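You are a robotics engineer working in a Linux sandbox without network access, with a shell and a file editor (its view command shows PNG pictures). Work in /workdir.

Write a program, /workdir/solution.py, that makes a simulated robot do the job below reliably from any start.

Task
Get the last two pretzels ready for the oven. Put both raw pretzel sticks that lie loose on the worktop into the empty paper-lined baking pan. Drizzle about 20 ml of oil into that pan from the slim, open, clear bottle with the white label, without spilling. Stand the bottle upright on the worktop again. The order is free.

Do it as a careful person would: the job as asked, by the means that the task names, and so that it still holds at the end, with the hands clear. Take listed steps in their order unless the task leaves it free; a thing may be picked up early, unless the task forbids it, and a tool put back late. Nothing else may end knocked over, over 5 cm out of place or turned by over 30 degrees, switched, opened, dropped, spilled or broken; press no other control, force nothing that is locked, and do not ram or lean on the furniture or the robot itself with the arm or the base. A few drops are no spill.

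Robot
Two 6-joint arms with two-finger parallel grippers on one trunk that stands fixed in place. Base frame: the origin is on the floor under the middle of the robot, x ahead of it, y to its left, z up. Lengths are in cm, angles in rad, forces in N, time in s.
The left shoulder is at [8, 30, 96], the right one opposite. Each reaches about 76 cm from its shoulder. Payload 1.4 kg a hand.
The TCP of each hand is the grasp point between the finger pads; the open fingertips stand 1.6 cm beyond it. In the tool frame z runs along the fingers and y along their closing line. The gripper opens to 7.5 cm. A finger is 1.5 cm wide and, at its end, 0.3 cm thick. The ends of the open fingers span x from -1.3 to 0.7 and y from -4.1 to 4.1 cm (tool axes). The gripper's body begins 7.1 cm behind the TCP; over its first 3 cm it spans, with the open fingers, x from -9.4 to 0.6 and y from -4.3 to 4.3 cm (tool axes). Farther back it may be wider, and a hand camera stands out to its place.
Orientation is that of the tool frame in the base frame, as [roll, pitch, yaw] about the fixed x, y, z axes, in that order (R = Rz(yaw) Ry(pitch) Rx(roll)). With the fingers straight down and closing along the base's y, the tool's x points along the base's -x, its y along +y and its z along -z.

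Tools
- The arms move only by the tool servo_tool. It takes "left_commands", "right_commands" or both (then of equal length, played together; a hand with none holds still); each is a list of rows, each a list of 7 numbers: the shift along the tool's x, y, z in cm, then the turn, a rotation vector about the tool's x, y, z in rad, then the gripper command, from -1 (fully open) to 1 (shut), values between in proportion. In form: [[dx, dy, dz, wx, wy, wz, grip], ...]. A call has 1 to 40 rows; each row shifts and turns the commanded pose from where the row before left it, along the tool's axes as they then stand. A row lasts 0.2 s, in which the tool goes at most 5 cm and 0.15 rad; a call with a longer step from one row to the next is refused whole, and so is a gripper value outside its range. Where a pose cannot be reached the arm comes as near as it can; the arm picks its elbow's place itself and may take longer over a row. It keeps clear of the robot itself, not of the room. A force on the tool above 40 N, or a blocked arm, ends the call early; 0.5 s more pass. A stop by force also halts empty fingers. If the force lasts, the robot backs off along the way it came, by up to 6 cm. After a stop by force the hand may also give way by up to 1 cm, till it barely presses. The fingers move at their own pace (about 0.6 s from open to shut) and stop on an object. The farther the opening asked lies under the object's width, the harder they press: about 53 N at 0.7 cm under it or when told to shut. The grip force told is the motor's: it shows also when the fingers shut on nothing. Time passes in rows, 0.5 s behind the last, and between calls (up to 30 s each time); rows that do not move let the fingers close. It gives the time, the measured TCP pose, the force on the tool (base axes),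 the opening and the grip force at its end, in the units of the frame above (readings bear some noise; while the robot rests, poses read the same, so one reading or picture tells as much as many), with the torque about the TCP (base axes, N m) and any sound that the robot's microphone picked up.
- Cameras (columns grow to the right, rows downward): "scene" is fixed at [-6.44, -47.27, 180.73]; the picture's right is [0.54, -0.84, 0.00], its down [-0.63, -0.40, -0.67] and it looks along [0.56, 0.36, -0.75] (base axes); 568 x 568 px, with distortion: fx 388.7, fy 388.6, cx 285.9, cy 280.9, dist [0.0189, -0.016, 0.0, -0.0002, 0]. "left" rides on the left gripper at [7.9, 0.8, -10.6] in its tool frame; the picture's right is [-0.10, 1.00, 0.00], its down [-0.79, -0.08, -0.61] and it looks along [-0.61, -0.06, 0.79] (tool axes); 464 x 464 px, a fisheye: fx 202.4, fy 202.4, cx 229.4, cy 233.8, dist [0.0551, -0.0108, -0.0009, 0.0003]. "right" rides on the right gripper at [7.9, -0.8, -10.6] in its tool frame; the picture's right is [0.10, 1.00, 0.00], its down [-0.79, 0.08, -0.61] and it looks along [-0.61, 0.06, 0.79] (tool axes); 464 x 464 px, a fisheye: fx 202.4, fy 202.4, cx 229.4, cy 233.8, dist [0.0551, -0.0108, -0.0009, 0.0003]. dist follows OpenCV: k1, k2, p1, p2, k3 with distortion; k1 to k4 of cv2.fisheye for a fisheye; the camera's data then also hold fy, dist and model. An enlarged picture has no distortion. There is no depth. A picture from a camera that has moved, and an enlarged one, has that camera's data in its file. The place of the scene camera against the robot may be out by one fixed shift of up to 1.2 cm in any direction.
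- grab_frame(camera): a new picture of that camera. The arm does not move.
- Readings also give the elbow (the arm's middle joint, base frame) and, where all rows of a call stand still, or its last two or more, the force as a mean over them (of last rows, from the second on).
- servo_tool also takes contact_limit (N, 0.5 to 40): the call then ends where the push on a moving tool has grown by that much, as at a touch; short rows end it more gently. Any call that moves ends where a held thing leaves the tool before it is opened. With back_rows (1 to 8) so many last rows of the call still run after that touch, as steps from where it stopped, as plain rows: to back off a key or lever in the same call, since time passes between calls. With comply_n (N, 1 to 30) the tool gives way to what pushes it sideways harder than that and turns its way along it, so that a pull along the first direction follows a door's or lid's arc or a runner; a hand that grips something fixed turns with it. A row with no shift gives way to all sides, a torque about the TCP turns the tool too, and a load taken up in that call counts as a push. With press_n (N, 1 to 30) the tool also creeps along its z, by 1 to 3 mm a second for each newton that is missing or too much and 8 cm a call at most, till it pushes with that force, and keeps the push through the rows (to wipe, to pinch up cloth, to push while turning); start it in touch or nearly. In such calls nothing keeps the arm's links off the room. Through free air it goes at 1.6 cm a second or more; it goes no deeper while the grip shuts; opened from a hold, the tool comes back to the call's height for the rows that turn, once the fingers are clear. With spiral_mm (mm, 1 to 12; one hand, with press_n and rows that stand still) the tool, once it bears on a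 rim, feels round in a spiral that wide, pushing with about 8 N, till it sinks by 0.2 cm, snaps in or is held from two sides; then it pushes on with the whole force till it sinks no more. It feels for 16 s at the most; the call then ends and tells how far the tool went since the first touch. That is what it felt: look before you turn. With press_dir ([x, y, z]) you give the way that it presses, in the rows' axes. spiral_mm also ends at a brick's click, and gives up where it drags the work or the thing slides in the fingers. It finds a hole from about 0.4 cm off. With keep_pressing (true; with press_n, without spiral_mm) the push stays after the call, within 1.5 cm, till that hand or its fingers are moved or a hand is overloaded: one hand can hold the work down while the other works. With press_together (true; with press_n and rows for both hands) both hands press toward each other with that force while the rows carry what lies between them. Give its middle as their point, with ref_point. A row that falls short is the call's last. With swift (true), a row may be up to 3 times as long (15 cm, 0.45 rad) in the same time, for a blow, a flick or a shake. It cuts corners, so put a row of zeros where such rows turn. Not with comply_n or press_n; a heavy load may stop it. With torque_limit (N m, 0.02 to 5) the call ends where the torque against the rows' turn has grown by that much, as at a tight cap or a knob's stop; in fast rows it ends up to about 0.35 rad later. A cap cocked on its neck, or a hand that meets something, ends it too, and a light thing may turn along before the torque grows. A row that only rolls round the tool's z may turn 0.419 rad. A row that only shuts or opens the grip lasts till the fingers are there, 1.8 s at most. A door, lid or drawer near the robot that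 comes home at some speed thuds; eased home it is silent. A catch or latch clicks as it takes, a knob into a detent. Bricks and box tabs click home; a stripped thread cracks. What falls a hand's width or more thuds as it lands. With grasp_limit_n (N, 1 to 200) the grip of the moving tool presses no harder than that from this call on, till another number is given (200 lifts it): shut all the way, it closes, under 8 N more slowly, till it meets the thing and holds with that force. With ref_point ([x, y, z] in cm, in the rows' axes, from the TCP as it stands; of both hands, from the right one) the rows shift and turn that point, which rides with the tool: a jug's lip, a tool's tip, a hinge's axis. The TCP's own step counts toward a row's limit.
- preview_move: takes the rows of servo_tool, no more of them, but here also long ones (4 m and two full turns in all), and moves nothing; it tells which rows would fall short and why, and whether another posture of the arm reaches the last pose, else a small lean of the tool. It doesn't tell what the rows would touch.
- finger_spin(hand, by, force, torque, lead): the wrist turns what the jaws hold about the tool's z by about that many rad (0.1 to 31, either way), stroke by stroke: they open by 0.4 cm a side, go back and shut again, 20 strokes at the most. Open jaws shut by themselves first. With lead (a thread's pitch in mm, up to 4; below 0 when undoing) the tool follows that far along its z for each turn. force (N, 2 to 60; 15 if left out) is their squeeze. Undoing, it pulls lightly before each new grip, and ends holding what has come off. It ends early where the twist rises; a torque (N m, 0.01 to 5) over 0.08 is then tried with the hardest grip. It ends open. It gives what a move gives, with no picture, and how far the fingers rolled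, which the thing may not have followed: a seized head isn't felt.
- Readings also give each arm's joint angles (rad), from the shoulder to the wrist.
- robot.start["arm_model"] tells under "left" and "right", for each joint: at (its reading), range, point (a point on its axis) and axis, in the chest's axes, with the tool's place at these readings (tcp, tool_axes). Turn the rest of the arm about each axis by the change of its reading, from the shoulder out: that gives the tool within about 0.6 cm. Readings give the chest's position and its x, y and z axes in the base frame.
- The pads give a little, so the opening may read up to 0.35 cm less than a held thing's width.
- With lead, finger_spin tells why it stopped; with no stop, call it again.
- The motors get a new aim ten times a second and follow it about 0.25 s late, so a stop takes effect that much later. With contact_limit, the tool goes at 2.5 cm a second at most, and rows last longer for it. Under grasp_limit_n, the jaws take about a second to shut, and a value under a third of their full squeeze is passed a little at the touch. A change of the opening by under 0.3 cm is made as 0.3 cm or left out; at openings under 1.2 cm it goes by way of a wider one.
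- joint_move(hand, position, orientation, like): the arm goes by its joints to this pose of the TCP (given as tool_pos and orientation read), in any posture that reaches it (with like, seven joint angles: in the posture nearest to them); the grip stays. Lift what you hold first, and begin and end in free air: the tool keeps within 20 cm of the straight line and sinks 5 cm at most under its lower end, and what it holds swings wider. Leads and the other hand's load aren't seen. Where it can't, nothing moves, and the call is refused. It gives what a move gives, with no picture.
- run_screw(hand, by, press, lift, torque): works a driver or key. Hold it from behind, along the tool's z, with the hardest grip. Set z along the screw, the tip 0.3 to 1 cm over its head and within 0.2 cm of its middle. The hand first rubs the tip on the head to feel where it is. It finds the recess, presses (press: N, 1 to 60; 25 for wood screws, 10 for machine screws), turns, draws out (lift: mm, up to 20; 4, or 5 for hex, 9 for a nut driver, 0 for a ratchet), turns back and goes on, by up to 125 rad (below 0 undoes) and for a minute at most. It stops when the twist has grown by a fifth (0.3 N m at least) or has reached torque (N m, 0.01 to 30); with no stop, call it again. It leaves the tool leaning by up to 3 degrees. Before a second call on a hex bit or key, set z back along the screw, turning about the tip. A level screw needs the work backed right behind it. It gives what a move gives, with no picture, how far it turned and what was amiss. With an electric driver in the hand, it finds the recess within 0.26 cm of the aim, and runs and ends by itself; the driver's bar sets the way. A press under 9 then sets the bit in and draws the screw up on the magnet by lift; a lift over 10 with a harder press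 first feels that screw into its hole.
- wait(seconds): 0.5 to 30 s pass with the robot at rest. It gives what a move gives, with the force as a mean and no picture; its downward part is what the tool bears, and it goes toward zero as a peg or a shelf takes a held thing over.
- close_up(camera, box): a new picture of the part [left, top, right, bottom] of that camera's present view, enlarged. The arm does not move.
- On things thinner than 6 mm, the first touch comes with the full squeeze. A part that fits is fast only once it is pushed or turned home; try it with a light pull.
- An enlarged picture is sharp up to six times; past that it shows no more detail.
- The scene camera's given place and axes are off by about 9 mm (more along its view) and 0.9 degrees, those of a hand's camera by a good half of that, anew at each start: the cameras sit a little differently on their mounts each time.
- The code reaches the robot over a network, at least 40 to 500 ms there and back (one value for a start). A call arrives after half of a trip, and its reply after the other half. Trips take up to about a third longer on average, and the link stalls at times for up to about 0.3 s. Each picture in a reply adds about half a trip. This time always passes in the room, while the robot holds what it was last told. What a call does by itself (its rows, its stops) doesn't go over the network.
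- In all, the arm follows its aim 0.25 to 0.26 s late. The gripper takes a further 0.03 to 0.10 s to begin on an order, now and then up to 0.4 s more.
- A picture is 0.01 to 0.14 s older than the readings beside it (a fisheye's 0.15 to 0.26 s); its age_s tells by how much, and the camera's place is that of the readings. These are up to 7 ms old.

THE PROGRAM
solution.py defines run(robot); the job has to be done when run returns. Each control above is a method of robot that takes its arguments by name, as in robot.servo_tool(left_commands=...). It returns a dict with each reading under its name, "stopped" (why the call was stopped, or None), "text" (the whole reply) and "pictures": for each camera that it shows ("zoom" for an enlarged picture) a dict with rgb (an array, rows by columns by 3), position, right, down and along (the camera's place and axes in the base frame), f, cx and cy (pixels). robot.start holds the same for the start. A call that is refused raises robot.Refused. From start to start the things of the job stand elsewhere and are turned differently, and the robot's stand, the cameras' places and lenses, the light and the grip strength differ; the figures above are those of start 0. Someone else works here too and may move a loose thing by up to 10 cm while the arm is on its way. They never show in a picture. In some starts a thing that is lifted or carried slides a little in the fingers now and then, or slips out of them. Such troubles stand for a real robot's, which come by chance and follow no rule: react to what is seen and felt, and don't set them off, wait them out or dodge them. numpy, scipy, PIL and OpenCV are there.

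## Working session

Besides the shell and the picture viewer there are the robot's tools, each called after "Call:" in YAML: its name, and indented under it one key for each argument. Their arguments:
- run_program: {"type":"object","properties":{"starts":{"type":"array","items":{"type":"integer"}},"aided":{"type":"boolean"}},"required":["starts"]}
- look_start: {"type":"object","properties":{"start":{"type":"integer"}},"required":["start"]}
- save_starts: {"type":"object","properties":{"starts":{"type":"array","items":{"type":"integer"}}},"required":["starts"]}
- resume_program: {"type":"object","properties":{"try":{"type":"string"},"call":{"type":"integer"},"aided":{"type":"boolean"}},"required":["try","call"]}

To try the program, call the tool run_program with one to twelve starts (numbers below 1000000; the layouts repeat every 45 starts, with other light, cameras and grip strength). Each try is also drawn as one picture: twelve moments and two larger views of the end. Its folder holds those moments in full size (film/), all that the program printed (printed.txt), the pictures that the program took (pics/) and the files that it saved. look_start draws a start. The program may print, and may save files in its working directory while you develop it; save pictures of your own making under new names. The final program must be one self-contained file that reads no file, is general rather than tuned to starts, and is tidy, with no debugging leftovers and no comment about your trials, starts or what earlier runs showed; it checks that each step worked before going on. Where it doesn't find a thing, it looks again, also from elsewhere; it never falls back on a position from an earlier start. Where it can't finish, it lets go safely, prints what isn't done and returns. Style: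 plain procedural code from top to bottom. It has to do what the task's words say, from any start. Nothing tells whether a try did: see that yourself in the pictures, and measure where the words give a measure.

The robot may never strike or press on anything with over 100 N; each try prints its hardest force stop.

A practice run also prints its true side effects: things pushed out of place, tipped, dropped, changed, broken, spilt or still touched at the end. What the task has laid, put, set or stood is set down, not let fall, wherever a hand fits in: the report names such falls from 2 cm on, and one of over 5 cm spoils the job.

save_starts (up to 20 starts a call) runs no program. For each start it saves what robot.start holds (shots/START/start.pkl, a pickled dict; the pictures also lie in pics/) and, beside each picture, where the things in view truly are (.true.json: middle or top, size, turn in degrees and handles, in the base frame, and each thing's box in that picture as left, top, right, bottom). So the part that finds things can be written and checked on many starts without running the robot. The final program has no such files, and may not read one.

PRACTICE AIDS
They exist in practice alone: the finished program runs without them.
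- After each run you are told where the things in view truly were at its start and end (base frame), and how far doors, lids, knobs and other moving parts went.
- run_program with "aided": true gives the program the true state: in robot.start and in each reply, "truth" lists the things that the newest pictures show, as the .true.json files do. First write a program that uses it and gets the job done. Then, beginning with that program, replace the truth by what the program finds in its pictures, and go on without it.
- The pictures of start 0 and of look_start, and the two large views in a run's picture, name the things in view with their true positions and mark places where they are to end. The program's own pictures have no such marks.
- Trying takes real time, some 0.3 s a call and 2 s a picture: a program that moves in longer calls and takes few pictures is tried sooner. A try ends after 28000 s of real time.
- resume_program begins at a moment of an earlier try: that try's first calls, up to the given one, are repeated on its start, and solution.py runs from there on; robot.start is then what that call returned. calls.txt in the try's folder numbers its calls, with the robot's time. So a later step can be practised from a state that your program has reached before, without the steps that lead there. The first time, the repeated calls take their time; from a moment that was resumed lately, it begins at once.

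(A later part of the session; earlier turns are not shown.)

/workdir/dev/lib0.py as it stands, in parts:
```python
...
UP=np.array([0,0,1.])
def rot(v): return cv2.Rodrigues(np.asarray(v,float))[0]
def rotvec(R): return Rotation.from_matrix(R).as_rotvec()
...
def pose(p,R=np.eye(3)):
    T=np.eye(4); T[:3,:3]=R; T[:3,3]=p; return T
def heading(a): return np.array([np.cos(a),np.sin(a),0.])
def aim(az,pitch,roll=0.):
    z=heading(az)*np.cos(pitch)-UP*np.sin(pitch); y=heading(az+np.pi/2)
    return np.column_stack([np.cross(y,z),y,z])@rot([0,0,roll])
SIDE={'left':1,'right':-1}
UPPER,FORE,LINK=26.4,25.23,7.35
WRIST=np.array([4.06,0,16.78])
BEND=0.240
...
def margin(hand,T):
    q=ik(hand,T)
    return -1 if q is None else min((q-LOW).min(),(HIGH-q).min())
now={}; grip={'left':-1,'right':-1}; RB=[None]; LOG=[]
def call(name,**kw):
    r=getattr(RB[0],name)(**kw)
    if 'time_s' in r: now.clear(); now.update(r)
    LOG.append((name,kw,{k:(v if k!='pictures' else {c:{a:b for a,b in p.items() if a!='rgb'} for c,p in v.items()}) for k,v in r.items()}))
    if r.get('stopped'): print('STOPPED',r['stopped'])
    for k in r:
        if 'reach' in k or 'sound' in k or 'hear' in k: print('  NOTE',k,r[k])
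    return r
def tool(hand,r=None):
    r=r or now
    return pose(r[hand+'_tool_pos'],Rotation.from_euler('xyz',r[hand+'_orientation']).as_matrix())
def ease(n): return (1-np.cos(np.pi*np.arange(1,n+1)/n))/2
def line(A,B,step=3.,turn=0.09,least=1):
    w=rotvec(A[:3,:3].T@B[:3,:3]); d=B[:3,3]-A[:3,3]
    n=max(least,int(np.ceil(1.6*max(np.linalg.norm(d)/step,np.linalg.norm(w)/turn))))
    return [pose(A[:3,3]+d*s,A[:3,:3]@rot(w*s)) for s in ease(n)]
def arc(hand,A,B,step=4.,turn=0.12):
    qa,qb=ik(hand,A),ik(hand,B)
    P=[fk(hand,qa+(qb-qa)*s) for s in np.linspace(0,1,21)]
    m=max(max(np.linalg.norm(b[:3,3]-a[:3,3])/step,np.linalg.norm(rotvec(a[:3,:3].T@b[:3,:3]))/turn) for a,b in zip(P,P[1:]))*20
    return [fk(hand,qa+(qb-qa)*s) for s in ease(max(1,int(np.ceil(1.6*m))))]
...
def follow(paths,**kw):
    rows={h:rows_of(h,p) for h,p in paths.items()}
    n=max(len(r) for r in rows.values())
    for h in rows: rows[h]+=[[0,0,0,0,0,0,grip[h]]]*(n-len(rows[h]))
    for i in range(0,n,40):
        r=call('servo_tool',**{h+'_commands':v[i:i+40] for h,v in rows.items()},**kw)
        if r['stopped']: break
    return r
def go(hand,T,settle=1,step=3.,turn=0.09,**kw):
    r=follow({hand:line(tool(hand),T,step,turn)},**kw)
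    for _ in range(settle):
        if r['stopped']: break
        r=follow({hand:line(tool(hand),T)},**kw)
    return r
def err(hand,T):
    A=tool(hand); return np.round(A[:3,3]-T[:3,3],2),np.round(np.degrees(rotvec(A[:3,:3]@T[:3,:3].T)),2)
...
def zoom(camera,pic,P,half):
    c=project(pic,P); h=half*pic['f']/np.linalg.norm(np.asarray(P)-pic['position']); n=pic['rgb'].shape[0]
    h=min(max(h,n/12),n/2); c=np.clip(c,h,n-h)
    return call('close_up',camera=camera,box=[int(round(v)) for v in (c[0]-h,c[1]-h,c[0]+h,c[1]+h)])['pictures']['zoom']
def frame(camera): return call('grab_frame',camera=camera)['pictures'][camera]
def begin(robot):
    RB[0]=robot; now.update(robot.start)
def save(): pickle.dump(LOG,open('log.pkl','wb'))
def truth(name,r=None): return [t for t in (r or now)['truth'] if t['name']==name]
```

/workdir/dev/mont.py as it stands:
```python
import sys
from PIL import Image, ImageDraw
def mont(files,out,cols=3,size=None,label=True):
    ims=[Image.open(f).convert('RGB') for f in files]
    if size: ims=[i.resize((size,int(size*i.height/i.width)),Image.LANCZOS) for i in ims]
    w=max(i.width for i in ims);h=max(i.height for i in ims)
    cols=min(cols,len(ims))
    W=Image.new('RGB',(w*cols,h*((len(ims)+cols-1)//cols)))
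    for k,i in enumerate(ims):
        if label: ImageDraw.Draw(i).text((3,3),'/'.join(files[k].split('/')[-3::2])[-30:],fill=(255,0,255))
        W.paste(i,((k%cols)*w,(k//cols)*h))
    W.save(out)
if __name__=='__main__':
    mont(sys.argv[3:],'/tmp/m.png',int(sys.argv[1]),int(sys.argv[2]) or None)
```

```bash
cd /workdir; sed -i 's/WRIST=np.array(\[4.06,0,16.78\])/WRIST=np.array([4.43,0,16.78])/' dev/lib0.py; cat > dev/e1.py <<'E'
def look_pose(hand,target,dist,pitch,az=None):
    v=np.asarray(target,float)-[6,30*SIDE[hand],96]
    R=aim(np.arctan2(v[1],v[0]) if az is None else az,pitch)
    return pose(np.asarray(target)-dist*R[:,2]-R@[7.9,0,-10.6],R)
def run(robot):
    begin(robot)
    try: main(robot)
    finally: save()
def main(robot):
    scene=robot.start['pictures']['scene']
    b=np.array(truth('oil bottle')[0]['centre']); b[2]=91.8
    pan=np.array(truth('baking pan')[0]['centre'])
    up={h:tool(h) for h in SIDE}
    for h in SIDE:
        T=tool(h); 
        up[h]=pose([min(T[0,3],30),T[1,3],103],T[:3,:3])
    follow({h:line(tool(h),up[h]) for h in SIDE})
    az=np.arctan2(b[1]+30,b[0]-6)
    G=pose(b+8*UP,aim(az,np.radians(20)))
    pre=pose(G[:3,3]-11*heading(az),G[:3,:3])
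    high=pose(G[:3,3]-20*heading(az)+10*UP,aim(az,np.radians(30)))
    spot=np.array([pan[0]-2,pan[1]+3,92.])
    LK=look_pose('left',spot,42,np.radians(35))
    print('margins',margin('right',G),margin('right',pre),margin('right',high),margin('left',LK),LK[:3,3])
    follow({'right':arc('right',tool('right'),high),'left':arc('left',tool('left'),LK)})
    print(err('right',high),err('left',LK))
    p=frame('right'); zoom('right',p,b+10*UP,13)
    frame('scene'); lp=frame('left')
    go('right',pre,settle=0); print(err('right',pre)); go('right',pre,settle=0); print(err('right',pre))
    p=frame('right'); zoom('right',p,b+10*UP,13)
    zoom('scene',scene,b+10*UP,25)
    mid=pose(G[:3,3]-5*heading(az),G[:3,:3])
    go('right',mid); p=frame('right')
    go('right',G,step=1); print(err('right',G)); p=frame('right')
    grip['right']=1
    r=follow({'right':[tool('right')]*7},grasp_limit_n=30); print(r['right_opening'],r['right_gripper_force'],truth('oil bottle'),r['right_wrist_force'])
    p=frame('right');zoom('scene',scene,b+10*UP,25)
    G=tool('right'); M=np.linalg.inv(pose(b+20.7*UP,rot(UP*az)))@G
    r=go('right',pose(G[:3,3]+5*UP,G[:3,:3]),step=1.5); r=call('wait',seconds=1); print(r['right_mean force'],r['right_moment']); frame('scene');print(truth('oil bottle',LOG[-1][2]))
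    a=np.radians(-10); d=heading(a+np.radians(70))
    def P(t):
        t=np.radians(t); Rt=rot(np.cross(UP,d)*t)
        lip=spot.copy(); lip[2]=98.5+20.7*max(np.cos(t),0)+1.7*np.sin(t)
        lip-=d*12*np.cos(t)**2
        return pose(lip-Rt@d*1.4,Rt@rot(UP*a))@M
    print([round(margin('right',P(t)),2) for t in range(0,111,10)])
    go('right',P(0),step=2)
    follow({'right':[P(66*s) for s in ease(24)]})
    for t in range(68,96,2):
        r=follow({'right':[P(t)]}); 
        r=follow({'right':[P(t)]})
        zoom('left',lp,spot+4*UP,14); tr=truth('oil bottle',LOG[-1][2]); zoom('scene',scene,spot+3*UP,18)
        print(t,r['time_s'],err('right',P(t)),tr,r['right_wrist_force'],r['right_moment'])
        if t in (80,88): frame('right')
    follow({'right':[P(94*(1-s)) for s in ease(24)]})
    go('right',pose(G[:3,3]+5*UP,G[:3,:3]),step=2)
    r=go('right',pose(G[:3,3]-0.3*UP,G[:3,:3]),step=1,settle=0); print(r['right_wrist_force'],err('right',G))
    grip['right']=-1
    follow({'right':[tool('right')]*4}); go('right',pre)
    zoom('left',lp,spot+4*UP,20); zoom('scene',scene,spot+3*UP,25)
E
cat dev/lib0.py dev/e1.py > solution.py
```

```text
(no output)
```

Call:
run_program:
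  starts: [0]
  aided: true

```text
start 0: the program ran to its end; ended at 86 s after 94 calls; force stops 0; side effects: none; picture: runs/005_start0/film.png
truly, at the start (base frame, cm): pretzel stick middle [49.2, 5.9, 92.8]; baking pan middle [58.0, -24.7, 92.7], turned 0.0 degrees; pretzel stick middle [58.7, 3.7, 92.9]; oil bottle middle [56.6, -57.0, 102.1], turned 109.0 degrees; worktop top [74.0, -74.0, 91.8], turned -90.0 degrees; parchment sheet middle [57.4, -24.1, 92.7], its own corners [[44.1, -44.4, 94.0], [70.9, -44.1, 93.9], [70.8, -4.0, 94.0], [44.0, -4.0, 94.6]], 99% lying open; gap cover strip middle [65.1, 20.2, 91.2], turned -90.0 degrees; cutlery drawer middle [62.5, -52.2, 77.0], slid to 0.0 (shut 0.0, open 40.0); utensil drawer middle [62.4, -4.4, 77.0], slid to 0.0 (shut 0.0, open 40.0); oven door middle [39.9, 59.6, 57.2], turned to -0.0 degrees (shut 0.0, open 88.0); oil bottle cap middle [57.0, -65.0, 92.5], turned -90.0 degrees
truly, at the end (base frame, cm): pretzel stick middle [49.2, 5.9, 92.8]; baking pan middle [58.0, -24.7, 92.7], turned 0.0 degrees; pretzel stick middle [58.7, 3.7, 92.9]; oil bottle middle [56.9, -56.9, 102.1], turned 110.0 degrees; worktop top [74.0, -74.0, 91.8], turned -90.0 degrees; oil bottle cap middle [57.0, -65.0, 92.5], turned -90.0 degrees; cutlery drawer middle [62.5, -52.2, 77.0], slid to 0.0 (shut 0.0, open 40.0); pastry brush middle [70.0, -67.0, 92.4], turned -86.0 degrees; ramekin middle [76.0, -50.0, 94.1], turned -90.0 degrees; parchment sheet middle [57.4, -24.1, 92.7], its own corners [[44.1, -44.4, 94.0], [70.9, -44.1, 93.9], [70.8, -4.0, 94.0], [44.0, -4.0, 94.6]], 99% lying open; whisk middle [79.0, -72.0, 94.5], turned -88.0 degrees; gap cover strip middle [65.1, 20.2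, 91.2], turned -90.0 degrees; utensil drawer middle [62.4, -4.4, 77.0], slid to 0.0 (shut 0.0, open 40.0); measuring cup middle [89.7, -37.0, 97.4], turned -30.0 degrees
truly, parts that move: cutlery drawer slides from 0 (shut) to 400 (open) mm: 0 at the start, 0 to 0 on the way, 0 at the end; utensil drawer slides from 0 (shut) to 400 (open) mm: 0 at the start, 0 to 0 on the way, 0 at the end; oven door turns from 0 (shut) to 88 (open) degrees: -0 at the start, -0 to -0 on the way, -0 at the end; corn starch box flap turns from 0 (shut) to 170 (open) degrees: 100 at the start, 100 to 100 on the way, 100 at the end
,  0.06, -0.18]), array([-0.12,  0.15,  0.09])) [{'name': 'oil bottle', 'centre': [51.5, -30.4, 103.3], 'size': [6.4, 6.1, 20.7], 'yaw': 148.0, 'tilt': 76, 'foot_top_z': [96.9, 109.6]}] [1.9, -0.6, -0.3] [0.05, 0.01, 0.0]
78 49.5 (array([-0.09, -0.02,  0.14]), array([-0.17, -0.2 , -0.28])) [{'name': 'oil bottle', 'centre': [51.4, -30.3, 103.2], 'size': [6.4, 6.1, 20.7], 'yaw': 149.0, 'tilt': 78, 'foot_top_z': [97.2, 109.2]}] [-1.2, -1.7, -0.3] [0.02, 0.01, -0.01]
80 51.7 (array([ 0.05, -0.  ,  0.08]), array([-0.34,  0.1 ,  0.21])) [{'name': 'oil bottle', 'centre': [51.6, -30.2, 102.7], 'size': [6.4, 6.1, 20.7], 'yaw': 150.0, 'tilt': 81, 'foot_top_z': [97.1, 108.3]}] [4.5, 1.0, 0.6] [0.07, 0.04, 0.11]
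82 54.1 (array([ 0.02, -0.01, -0.01]), array([ 0.11, -0.04,  0.08])) [{'name': 'oil bottle', 'centre': [51.7, -30.1, 102.3], 'size': [6.4, 6.1, 20.7], 'yaw': 151.0, 'tilt': 82, 'foot_top_z': [96.9, 107.7]}] [-1.5, -1.1, -0.2] [0.1, -0.01, 0.02]
84 56.2 (array([-0.08, -0.05, -0.23]), array([-0.24,  0.56, -0.21])) [{'name': 'oil bottle', 'centre': [51.7, -30.1, 101.7], 'size': [6.4, 6.1, 20.7], 'yaw': 152.0, 'tilt': 85, 'foot_top_z': [96.7, 106.6]}] [-3.9, -3.6, -1.6] [0.06, 0.0, 0.03]
86 58.6 (array([ 0.03,  0.03, -0.1 ]), array([-0.05,  0.27, -0.01])) [{'name': 'oil bottle', 'centre': [51.9, -29.9, 101.5], 'size': [6.4, 6.1, 20.7], 'yaw': 152.0, 'tilt': 86, 'foot_top_z': [96.8, 106.1]}] [-3.5, -2.5, -0.6] [0.04, 0.01, 0.1]
88 60.8 (array([ 0.07,  0.  , -0.1 ]), array([-0.18, -0.15,  0.06])) [{'name': 'oil bottle', 'centre': [52.0, -29.8, 101.1], 'size': [6.4, 6.1, 20.7], 'yaw': 153.0, 'tilt': 88, 'foot_top_z': [96.8, 105.4]}] [-1.5, -0.5, 2.6] [0.01, 0.06, -0.03]
90 63.2 (array([-0.09, -0.05, -0.12]), array([0.14, 0.28, 0.13])) [{'name': 'oil bottle', 'centre': [51.8, -29.9, 100.6], 'size': [6.4, 6.1, 20.7], 'yaw': 154.0, 'tilt': 90, 'foot_top_z': [96.6, 104.6]}] [-1.3, -2.0, -0.7] [0.05, -0.01, 0.01]
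92 65.4 (array([-0.06,  0.03, -0.26]), array([-0.18,  0.53, -0.24])) [{'name': 'oil bottle', 'centre': [51.9, -29.7, 100.8], 'size': [6.4, 6.1, 20.7], 'yaw': 155.0, 'tilt': 93, 'foot_top_z': [96.3, 105.2]}] [-2.0, -0.9, -1.7] [0.05, -0.03, 0.03]
94 67.5 (array([ 0.06,  0.05, -0.07]), array([-0.35,  0.16,  0.28])) [{'name': 'oil bottle', 'centre': [52.1, -29.7, 101.2], 'size': [6.4, 6.1, 20.7], 'yaw': 156.0, 'tilt': 95, 'foot_top_z': [96.4, 106.0]}] [1.0, -1.2, -2.8] [0.07, -0.04, 0.08]
[1.0, -0.5, 1.5] (array([ 0.12, -0.31,  0.25]), array([-0.06, -0.16, -0.35]))
```

```bash
cd /workdir; cut -c1-330 runs/005_start0/printed.txt | head -14; ls runs/005_start0 runs/005_start0/pics | grep -v json | tr '\n' ' '; cd runs/005_start0/pics; python3 ../../../dev/mont.py 4 440 $(ls *.png | sed -n 4,15p)
```

```text
margins 1.3173033424219551 0.8318718672251015 1.069563953225215 0.539987059963309 [ 41.26884477  -6.4679855  116.48160125]
(array([ 0.11,  0.13, -0.01]), array([0.05, 0.31, 0.31])) (array([-0.01,  0.22,  0.53]), array([-0.26, -0.64,  0.38]))
(array([ 0.07, -0.24,  0.62]), array([-0.38, -0.92, -0.24]))
(array([0.  , 0.  , 0.19]), array([-0.1 , -0.42, -0.12]))
(array([-0.02, -0.01, -0.01]), array([0.03, 0.29, 0.08]))
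6.06 26.0 [{'name': 'oil bottle', 'centre': [56.7, -56.8, 102.2], 'size': [6.4, 6.1, 20.7], 'yaw': 110.0, 'tilt': 1, 'foot_top_z': [91.8, 112.6]}] [-0.5, 1.0, 1.1]
[0.75, -0.27, -3.08] [0.01, -0.01, 0.01]
[{'name': 'oil bottle', 'centre': [56.6, -56.7, 106.9], 'size': [6.4, 6.1, 20.7], 'yaw': 110.0, 'tilt': 1, 'foot_top_z': [96.5, 117.3]}]
[np.float64(0.95), np.float64(1.01), np.float64(1.06), np.float64(1.11), np.float64(1.02), np.float64(0.89), np.float64(0.76), np.float64(0.65), np.float64(0.54), np.float64(0.44), np.float64(0.35), np.float64(0.27)]
68 38.7 (array([0.13, 0.06, 0.04]), array([-0.17, -0.35, -0.1 ])) [{'name': 'oil bottle', 'centre': [51.1, -31.0, 104.9], 'size': [6.4, 6.1, 20.7], 'yaw': 145.0, 'tilt': 68, 'foot_top_z': [97.3, 112.5]}] [-2.6, -1.6, -2.1] [0.05, 0.02, 0.0]
70 40.9 (array([0.05, 0.02, 0.12]), array([ 0.04, -0.17, -0.01])) [{'name': 'oil bottle', 'centre': [51.1, -30.9, 104.6], 'size': [6.4, 6.1, 20.7], 'yaw': 146.0, 'tilt': 70, 'foot_top_z': [97.3, 111.9]}] [-2.4, -0.7, -1.1] [0.06, 0.04, 0.04]
72 43.0 (array([-0.03,  0.05, -0.11]), array([-0.19,  0.32,  0.  ])) [{'name': 'oil bottle', 'centre': [51.2, -30.7, 104.0], 'size': [6.4, 6.1, 20.7], 'yaw': 147.0, 'tilt': 72, 'foot_top_z': [97.1, 111.0]}] [-2.5, -2.1, -1.7] [0.06, -0.01, 0.02]
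74 45.2 (array([0.13, 0.04, 0.34]), array([-0.02, -0.6 ,  0.34])) [{'name': 'oil bottle', 'centre': [51.4, -30.5, 104.2], 'size': [6.4, 6.1, 20.7], 'yaw': 148.0, 'tilt': 74, 'foot_top_z': [97.4, 110.9]}] [0.4, -0.8, 1.6] [0.07, 0.03, 0.05]
76 47.3 (array([ 0.08,  0.06, -0.18]), array([-0.12,  0.15,  0.09])) [{'name': 'oil bottle', 'centre': [51.5, -30.4, 103.3], 'size': [6.4, 6.1, 20.7], 'yaw': 148.0, 'tilt': 76, 'foot_top_z': [96.9, 109.6]}] [1.9, -0.6, -0.3] [0.05, 0.01, 0.0]
runs/005_start0: calls.txt film film.png log.pkl pics printed.txt solution.py  runs/005_start0/pics: 000_left.png 000_right.png 000_scene.png 004_right.png 005_zoom.png 006_scene.png 007_left.png 010_right.png 011_zoom.png 012_zoom.png 016_right.png 019_right.png 022_right.png 023_zoom.png 027_scene.png 035_zoom.png 036_zoom.png 039_zoom.png 040_zoom.png 044_zoom.png 045_zoom.png 048_zoom.png 049_zoom.png 053_zoom.png 054_zoom.png 057_zoom.png 058_zoom.png 061_zoom.png 062_zoom.png 063_right.png 067_zoom.png 068_zoom.png 071_zoom.png 072_zoom.png 076_zoom.png 077_zoom.png 080_zoom.png 081_zoom.png 082_right.png 085_zoom.png 086_zoom.png 090_zoom.png 091_zoom.png 094_zoom.png 095_zoom.png 106_zoom.png 107_zoom.png 
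```

View /tmp/m.png

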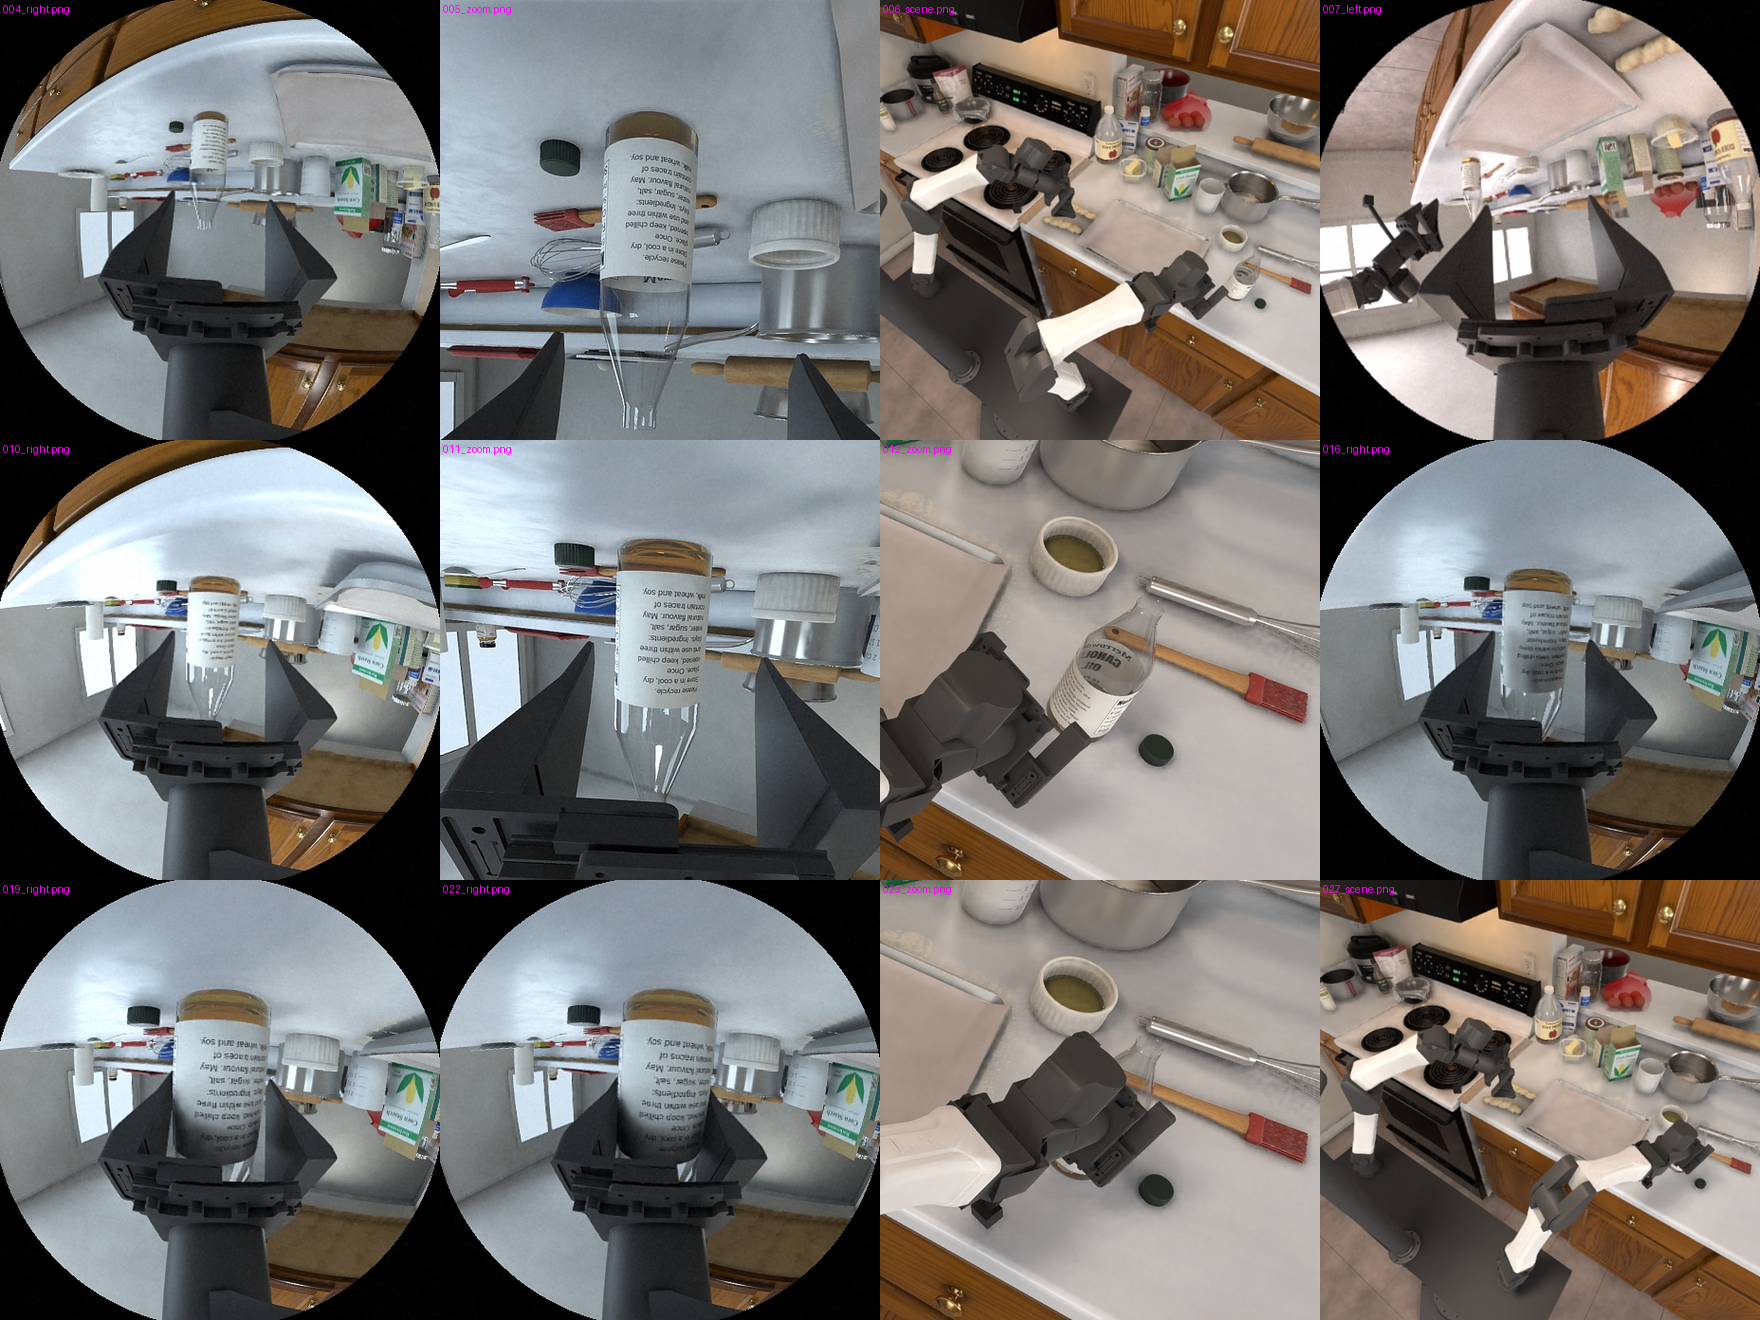

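```bash
cd /workdir/runs/005_start0/pics; python3 ../../../dev/mont.py 4 440 {057,061,067,071,076,080,085,090,094,106}_zoom.png 063_right.png 082_right.png; cp /tmp/m.png /tmp/m1.png;  python3 ../../../dev/mont.py 4 440 {062,068,072,077,081,086,095,107}_zoom.png
```

```text
(no output)
```

View /tmp/m1.png

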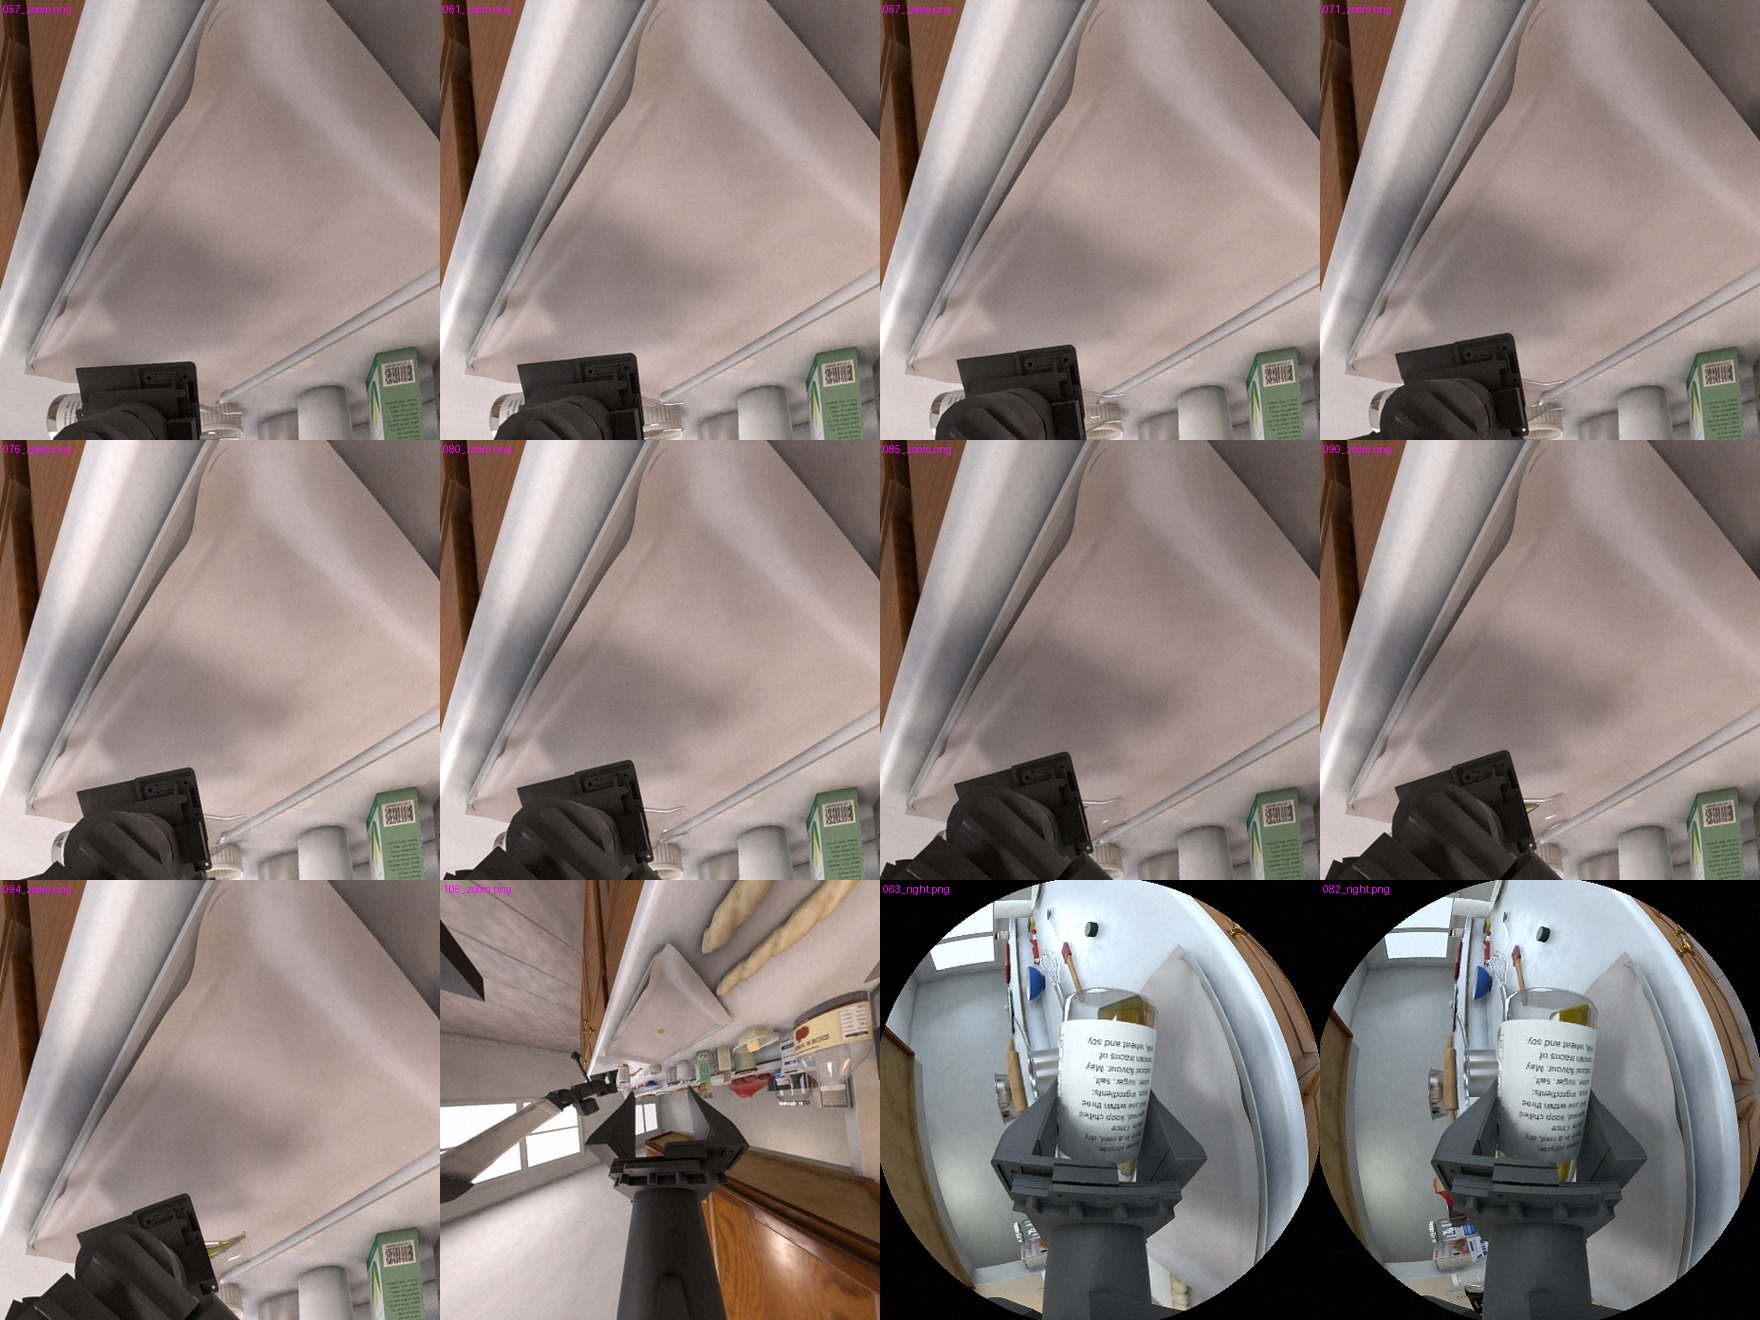

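View /tmp/m.png

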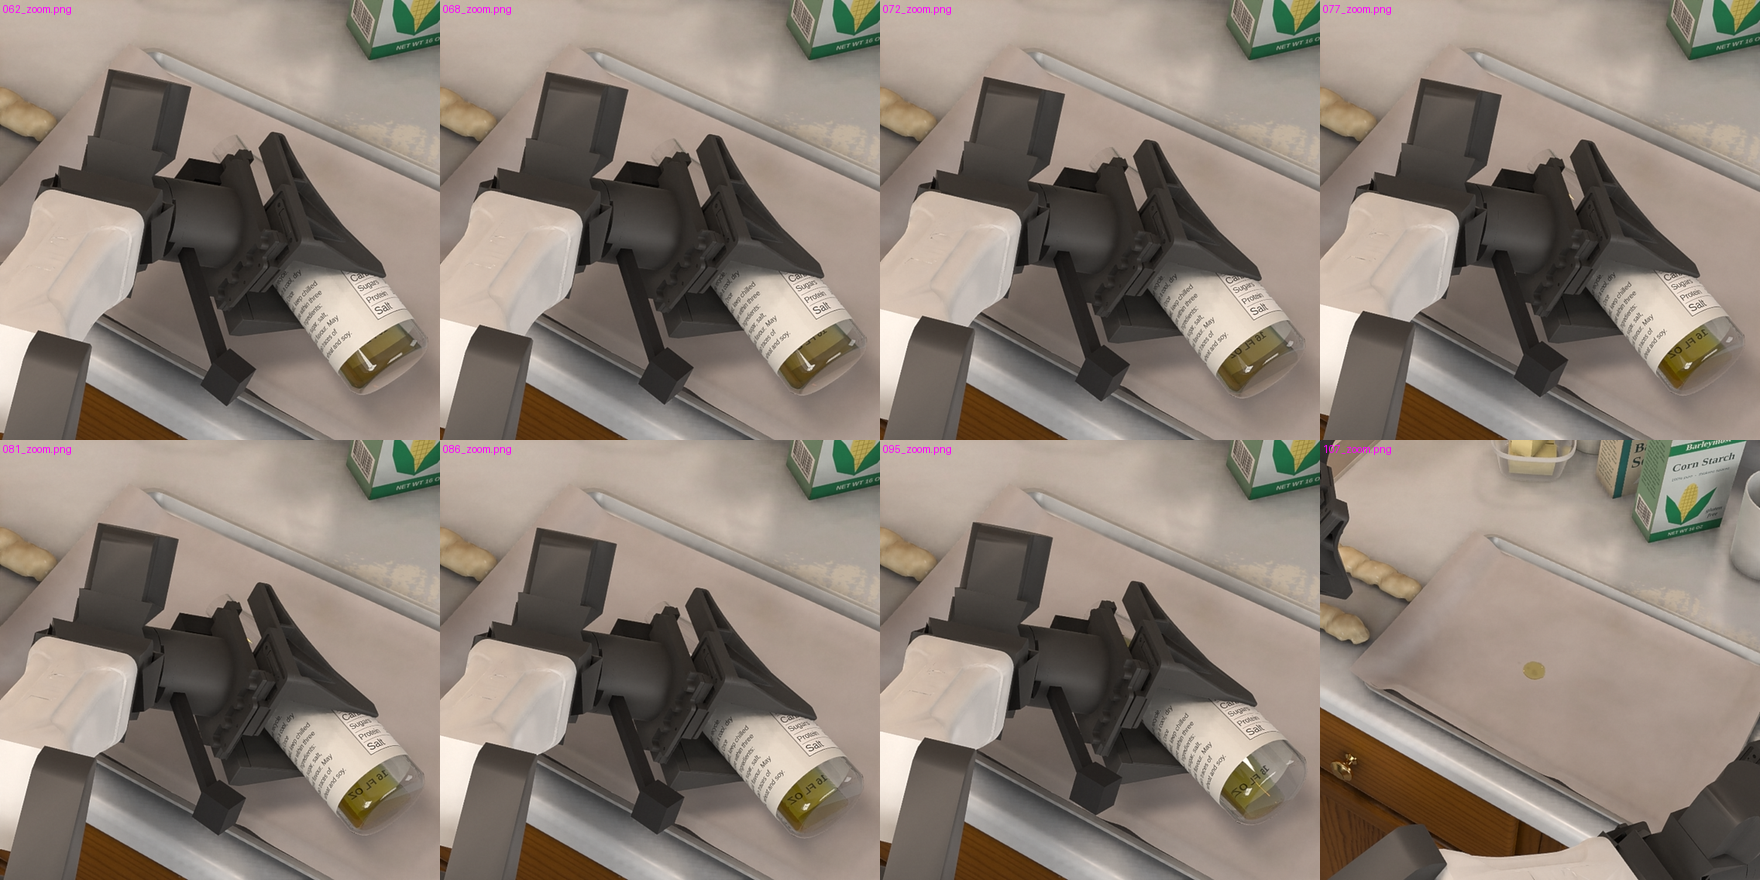

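```bash
cd /workdir; sed -n 70,94p runs/005_start0/calls.txt | tr '\n' ';'; cat > dev/e2.py <<'E'
def look_pose(hand,target,dist,pitch,az=None,off=0.):
    v=np.asarray(target,float)-[6,30*SIDE[hand],96]
    az=np.arctan2(v[1],v[0]) if az is None else az
    R=aim(az,pitch+off); z=aim(az,pitch)[:,2]
    return pose(np.asarray(target)-dist*z-R@[7.9,0,-10.6],R)
def run(robot):
    begin(robot)
    try: main(robot)
    finally: save()
def main(robot):
    print(robot.start.keys(), robot.start['pictures'].keys())
    grip['right']=1
    call('wait',seconds=0.5)
    spot=np.array([56,-21.7,92.]); a=np.radians(-10); d=heading(a+np.radians(70))
    T=tool('right'); lip=np.array([56,-21.7,100.2])
    def turn(deg,n=1):
        T=tool('right')
        r=call('servo_tool',right_commands=[[0,0,0,*[float(v) for v in T[:3,:3].T@np.cross(UP,d)*np.radians(deg)/n],1]]*n)
    turn(-14,4)
    LK=look_pose('left',spot,36,np.radians(42),az=np.radians(-70),off=np.radians(15))
    print(margin('left',LK),LK[:3,3])
    go('left',LK,settle=0)
    lp=frame('left'); scene=frame('scene')
    z=lambda: zoom('left',lp,spot+2.5*UP,10)
    z()
    for st in (14,2,2,2):
        turn(st,max(1,st//3))
        for k in range(4):
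            z(); print(st,now['time_s'],truth('oil bottle',LOG[-1][2])[0]['tilt'],np.round(np.degrees(rotvec(tool('right')[:3,:3]@T[:3,:3].T))@np.cross(UP,d),2))
            call('wait',seconds=[1,2,4,0.5][k])
    turn(-20,5)
    z(); call('wait',seconds=10); z(); zoom('scene',scene,spot,18)
E
cat dev/lib0.py dev/e2.py > solution.py
```

```text
70 60.8 s servo_tool;71 61.0 s close_up;72 61.2 s close_up;73 61.4 s grab_frame;74 62.3 s servo_tool;75 63.2 s servo_tool;76 63.3 s close_up;77 63.6 s close_up;78 64.5 s servo_tool;79 65.4 s servo_tool;80 65.5 s close_up;81 65.7 s close_up;82 66.7 s servo_tool;83 67.5 s servo_tool;84 67.7 s close_up;85 67.9 s close_up;86 73.4 s servo_tool;87 78.1 s servo_tool;88 79.0 s servo_tool;89 81.4 s servo_tool;90 83.1 s servo_tool;91 85.1 s servo_tool;92 86.0 s servo_tool;93 86.1 s close_up;94 86.3 s close_up;
```

Call:
resume_program:
  try: "runs/005_start0"
  call: 83
  aided: true

```text
start 0: the program ran to its end; ended at 134 s after 47 calls; force stops 0; side effects: oil bottle tipped; oil bottle is still touched; picture: runs/006_start0/film.png
truly, at the start (base frame, cm): pretzel stick middle [49.2, 5.9, 92.8]; baking pan middle [58.0, -24.7, 92.7], turned 0.0 degrees; pretzel stick middle [58.7, 3.7, 92.9]; oil bottle middle [56.6, -57.0, 102.1], turned 109.0 degrees; worktop top [74.0, -74.0, 91.8], turned -90.0 degrees; parchment sheet middle [57.4, -24.1, 92.7], its own corners [[44.1, -44.4, 94.0], [70.9, -44.1, 93.9], [70.8, -4.0, 94.0], [44.0, -4.0, 94.6]], 99% lying open; gap cover strip middle [65.1, 20.2, 91.2], turned -90.0 degrees; cutlery drawer middle [62.5, -52.2, 77.0], slid to 0.0 (shut 0.0, open 40.0); utensil drawer middle [62.4, -4.4, 77.0], slid to 0.0 (shut 0.0, open 40.0); oven door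 middle [39.9, 59.6, 57.2], turned to -0.0 degrees (shut 0.0, open 88.0); oil bottle cap middle [57.0, -65.0, 92.5], turned -90.0 degrees
truly, at the end (base frame, cm): pretzel stick middle [49.2, 5.9, 92.8]; baking pan middle [58.0, -24.7, 92.7], turned 0.0 degrees; pretzel stick middle [58.7, 3.7, 92.9]; oil bottle middle [51.9, -29.3, 102.4], turned 150.0 degrees; worktop top [74.0, -74.0, 91.8], turned -90.0 degrees; parchment sheet middle [57.4, -24.1, 92.7], its own corners [[44.1, -44.4, 94.0], [70.9, -44.1, 93.9], [70.8, -4.0, 94.0], [44.0, -4.0, 94.6]], 99% lying open; ramekin middle [76.0, -50.0, 94.1], turned -90.0 degrees; cutlery drawer middle [62.5, -52.2, 77.0], slid to 0.0 (shut 0.0, open 40.0); oil bottle cap middle [57.0, -65.0, 92.5], turned -90.0 degrees; measuring cup middle [89.7, -37.0, 97.4], turned -30.0 degrees; corn starch box middle [88.5, -24.2, 100.2], turned -40.0 degrees; utensil drawer middle [62.4, -4.4, 77.0], slid to 0.0 (shut 0.0, open 40.0); gap cover strip middle [65.1, 20.2, 91.2], turned -90.0 degrees; pastry brush middle [70.0, -67.0, 92.4], turned -86.0 degrees; corn starch box flap middle [90.4, -21.9, 111.2], turned to 100.0 degrees (shut 0.0, open 170.0)
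truly, parts that move: cutlery drawer slides from 0 (shut) to 400 (open) mm: 0 at the start, 0 to 0 on the way, 0 at the end; utensil drawer slides from 0 (shut) to 400 (open) mm: 0 at the start, 0 to 0 on the way, 0 at the end; oven door turns from 0 (shut) to 88 (open) degrees: -0 at the start, -0 to -0 on the way, -0 at the end; corn starch box flap turns from 0 (shut) to 170 (open) degrees: 100 at the start, 100 to 100 on the way, 100 at the end
dict_keys(['stopped', 'text', 'time_s', 'left_tool_pos', 'left_orientation', 'left_wrist_force', 'left_moment', 'left_opening', 'left_gripper_force', 'left_joint angles', 'left_elbow', 'right_tool_pos', 'right_orientation', 'right_wrist_force', 'right_moment', 'right_opening', 'right_gripper_force', 'right_joint angles', 'right_elbow', "right joints allow a turn about the tool's z of", 'chest position', 'chest axes', 'truth', 'pictures', 'arm_model']) dict_keys([])
-1 [ 51.09045733  -8.21114238 111.50144219]
  NOTE left hand out of reach, approached as far as the arm can row 4 (row 4: the arm can't take that pose from this posture; short by 0.9 cm and 0.052 rad)
14 73.8 94 -1.21
14 75.6 94 -1.21
14 78.5 94 -1.15
14 83.3 94 -1.15
2 85.6 96 1.12
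2 87.4 96 1.12
2 90.3 96 1.12
2 95.2 96 1.12
2 97.5 98 3.01
2 99.4 98 3.01
2 102.2 98 3.06
2 107.1 98 3.04
2 109.4 100 4.8
2 111.3 100 4.8
2 114.2 100 4.8
2 119.0 100 4.85
```

```bash
cd /workdir/runs/006_start0/pics; ls *.png | tr '\n' ' '; python3 ../../../dev/mont.py 5 350 $(ls *zoom.png | tail -20)
```

```text
100_left.png 101_scene.png 102_zoom.png 104_zoom.png 106_zoom.png 109_zoom.png 111_zoom.png 115_zoom.png 117_zoom.png 120_zoom.png 122_zoom.png 126_zoom.png 128_zoom.png 131_zoom.png 133_zoom.png 137_zoom.png 139_zoom.png 141_zoom.png 144_zoom.png 148_zoom.png 151_zoom.png 152_zoom.png 
```

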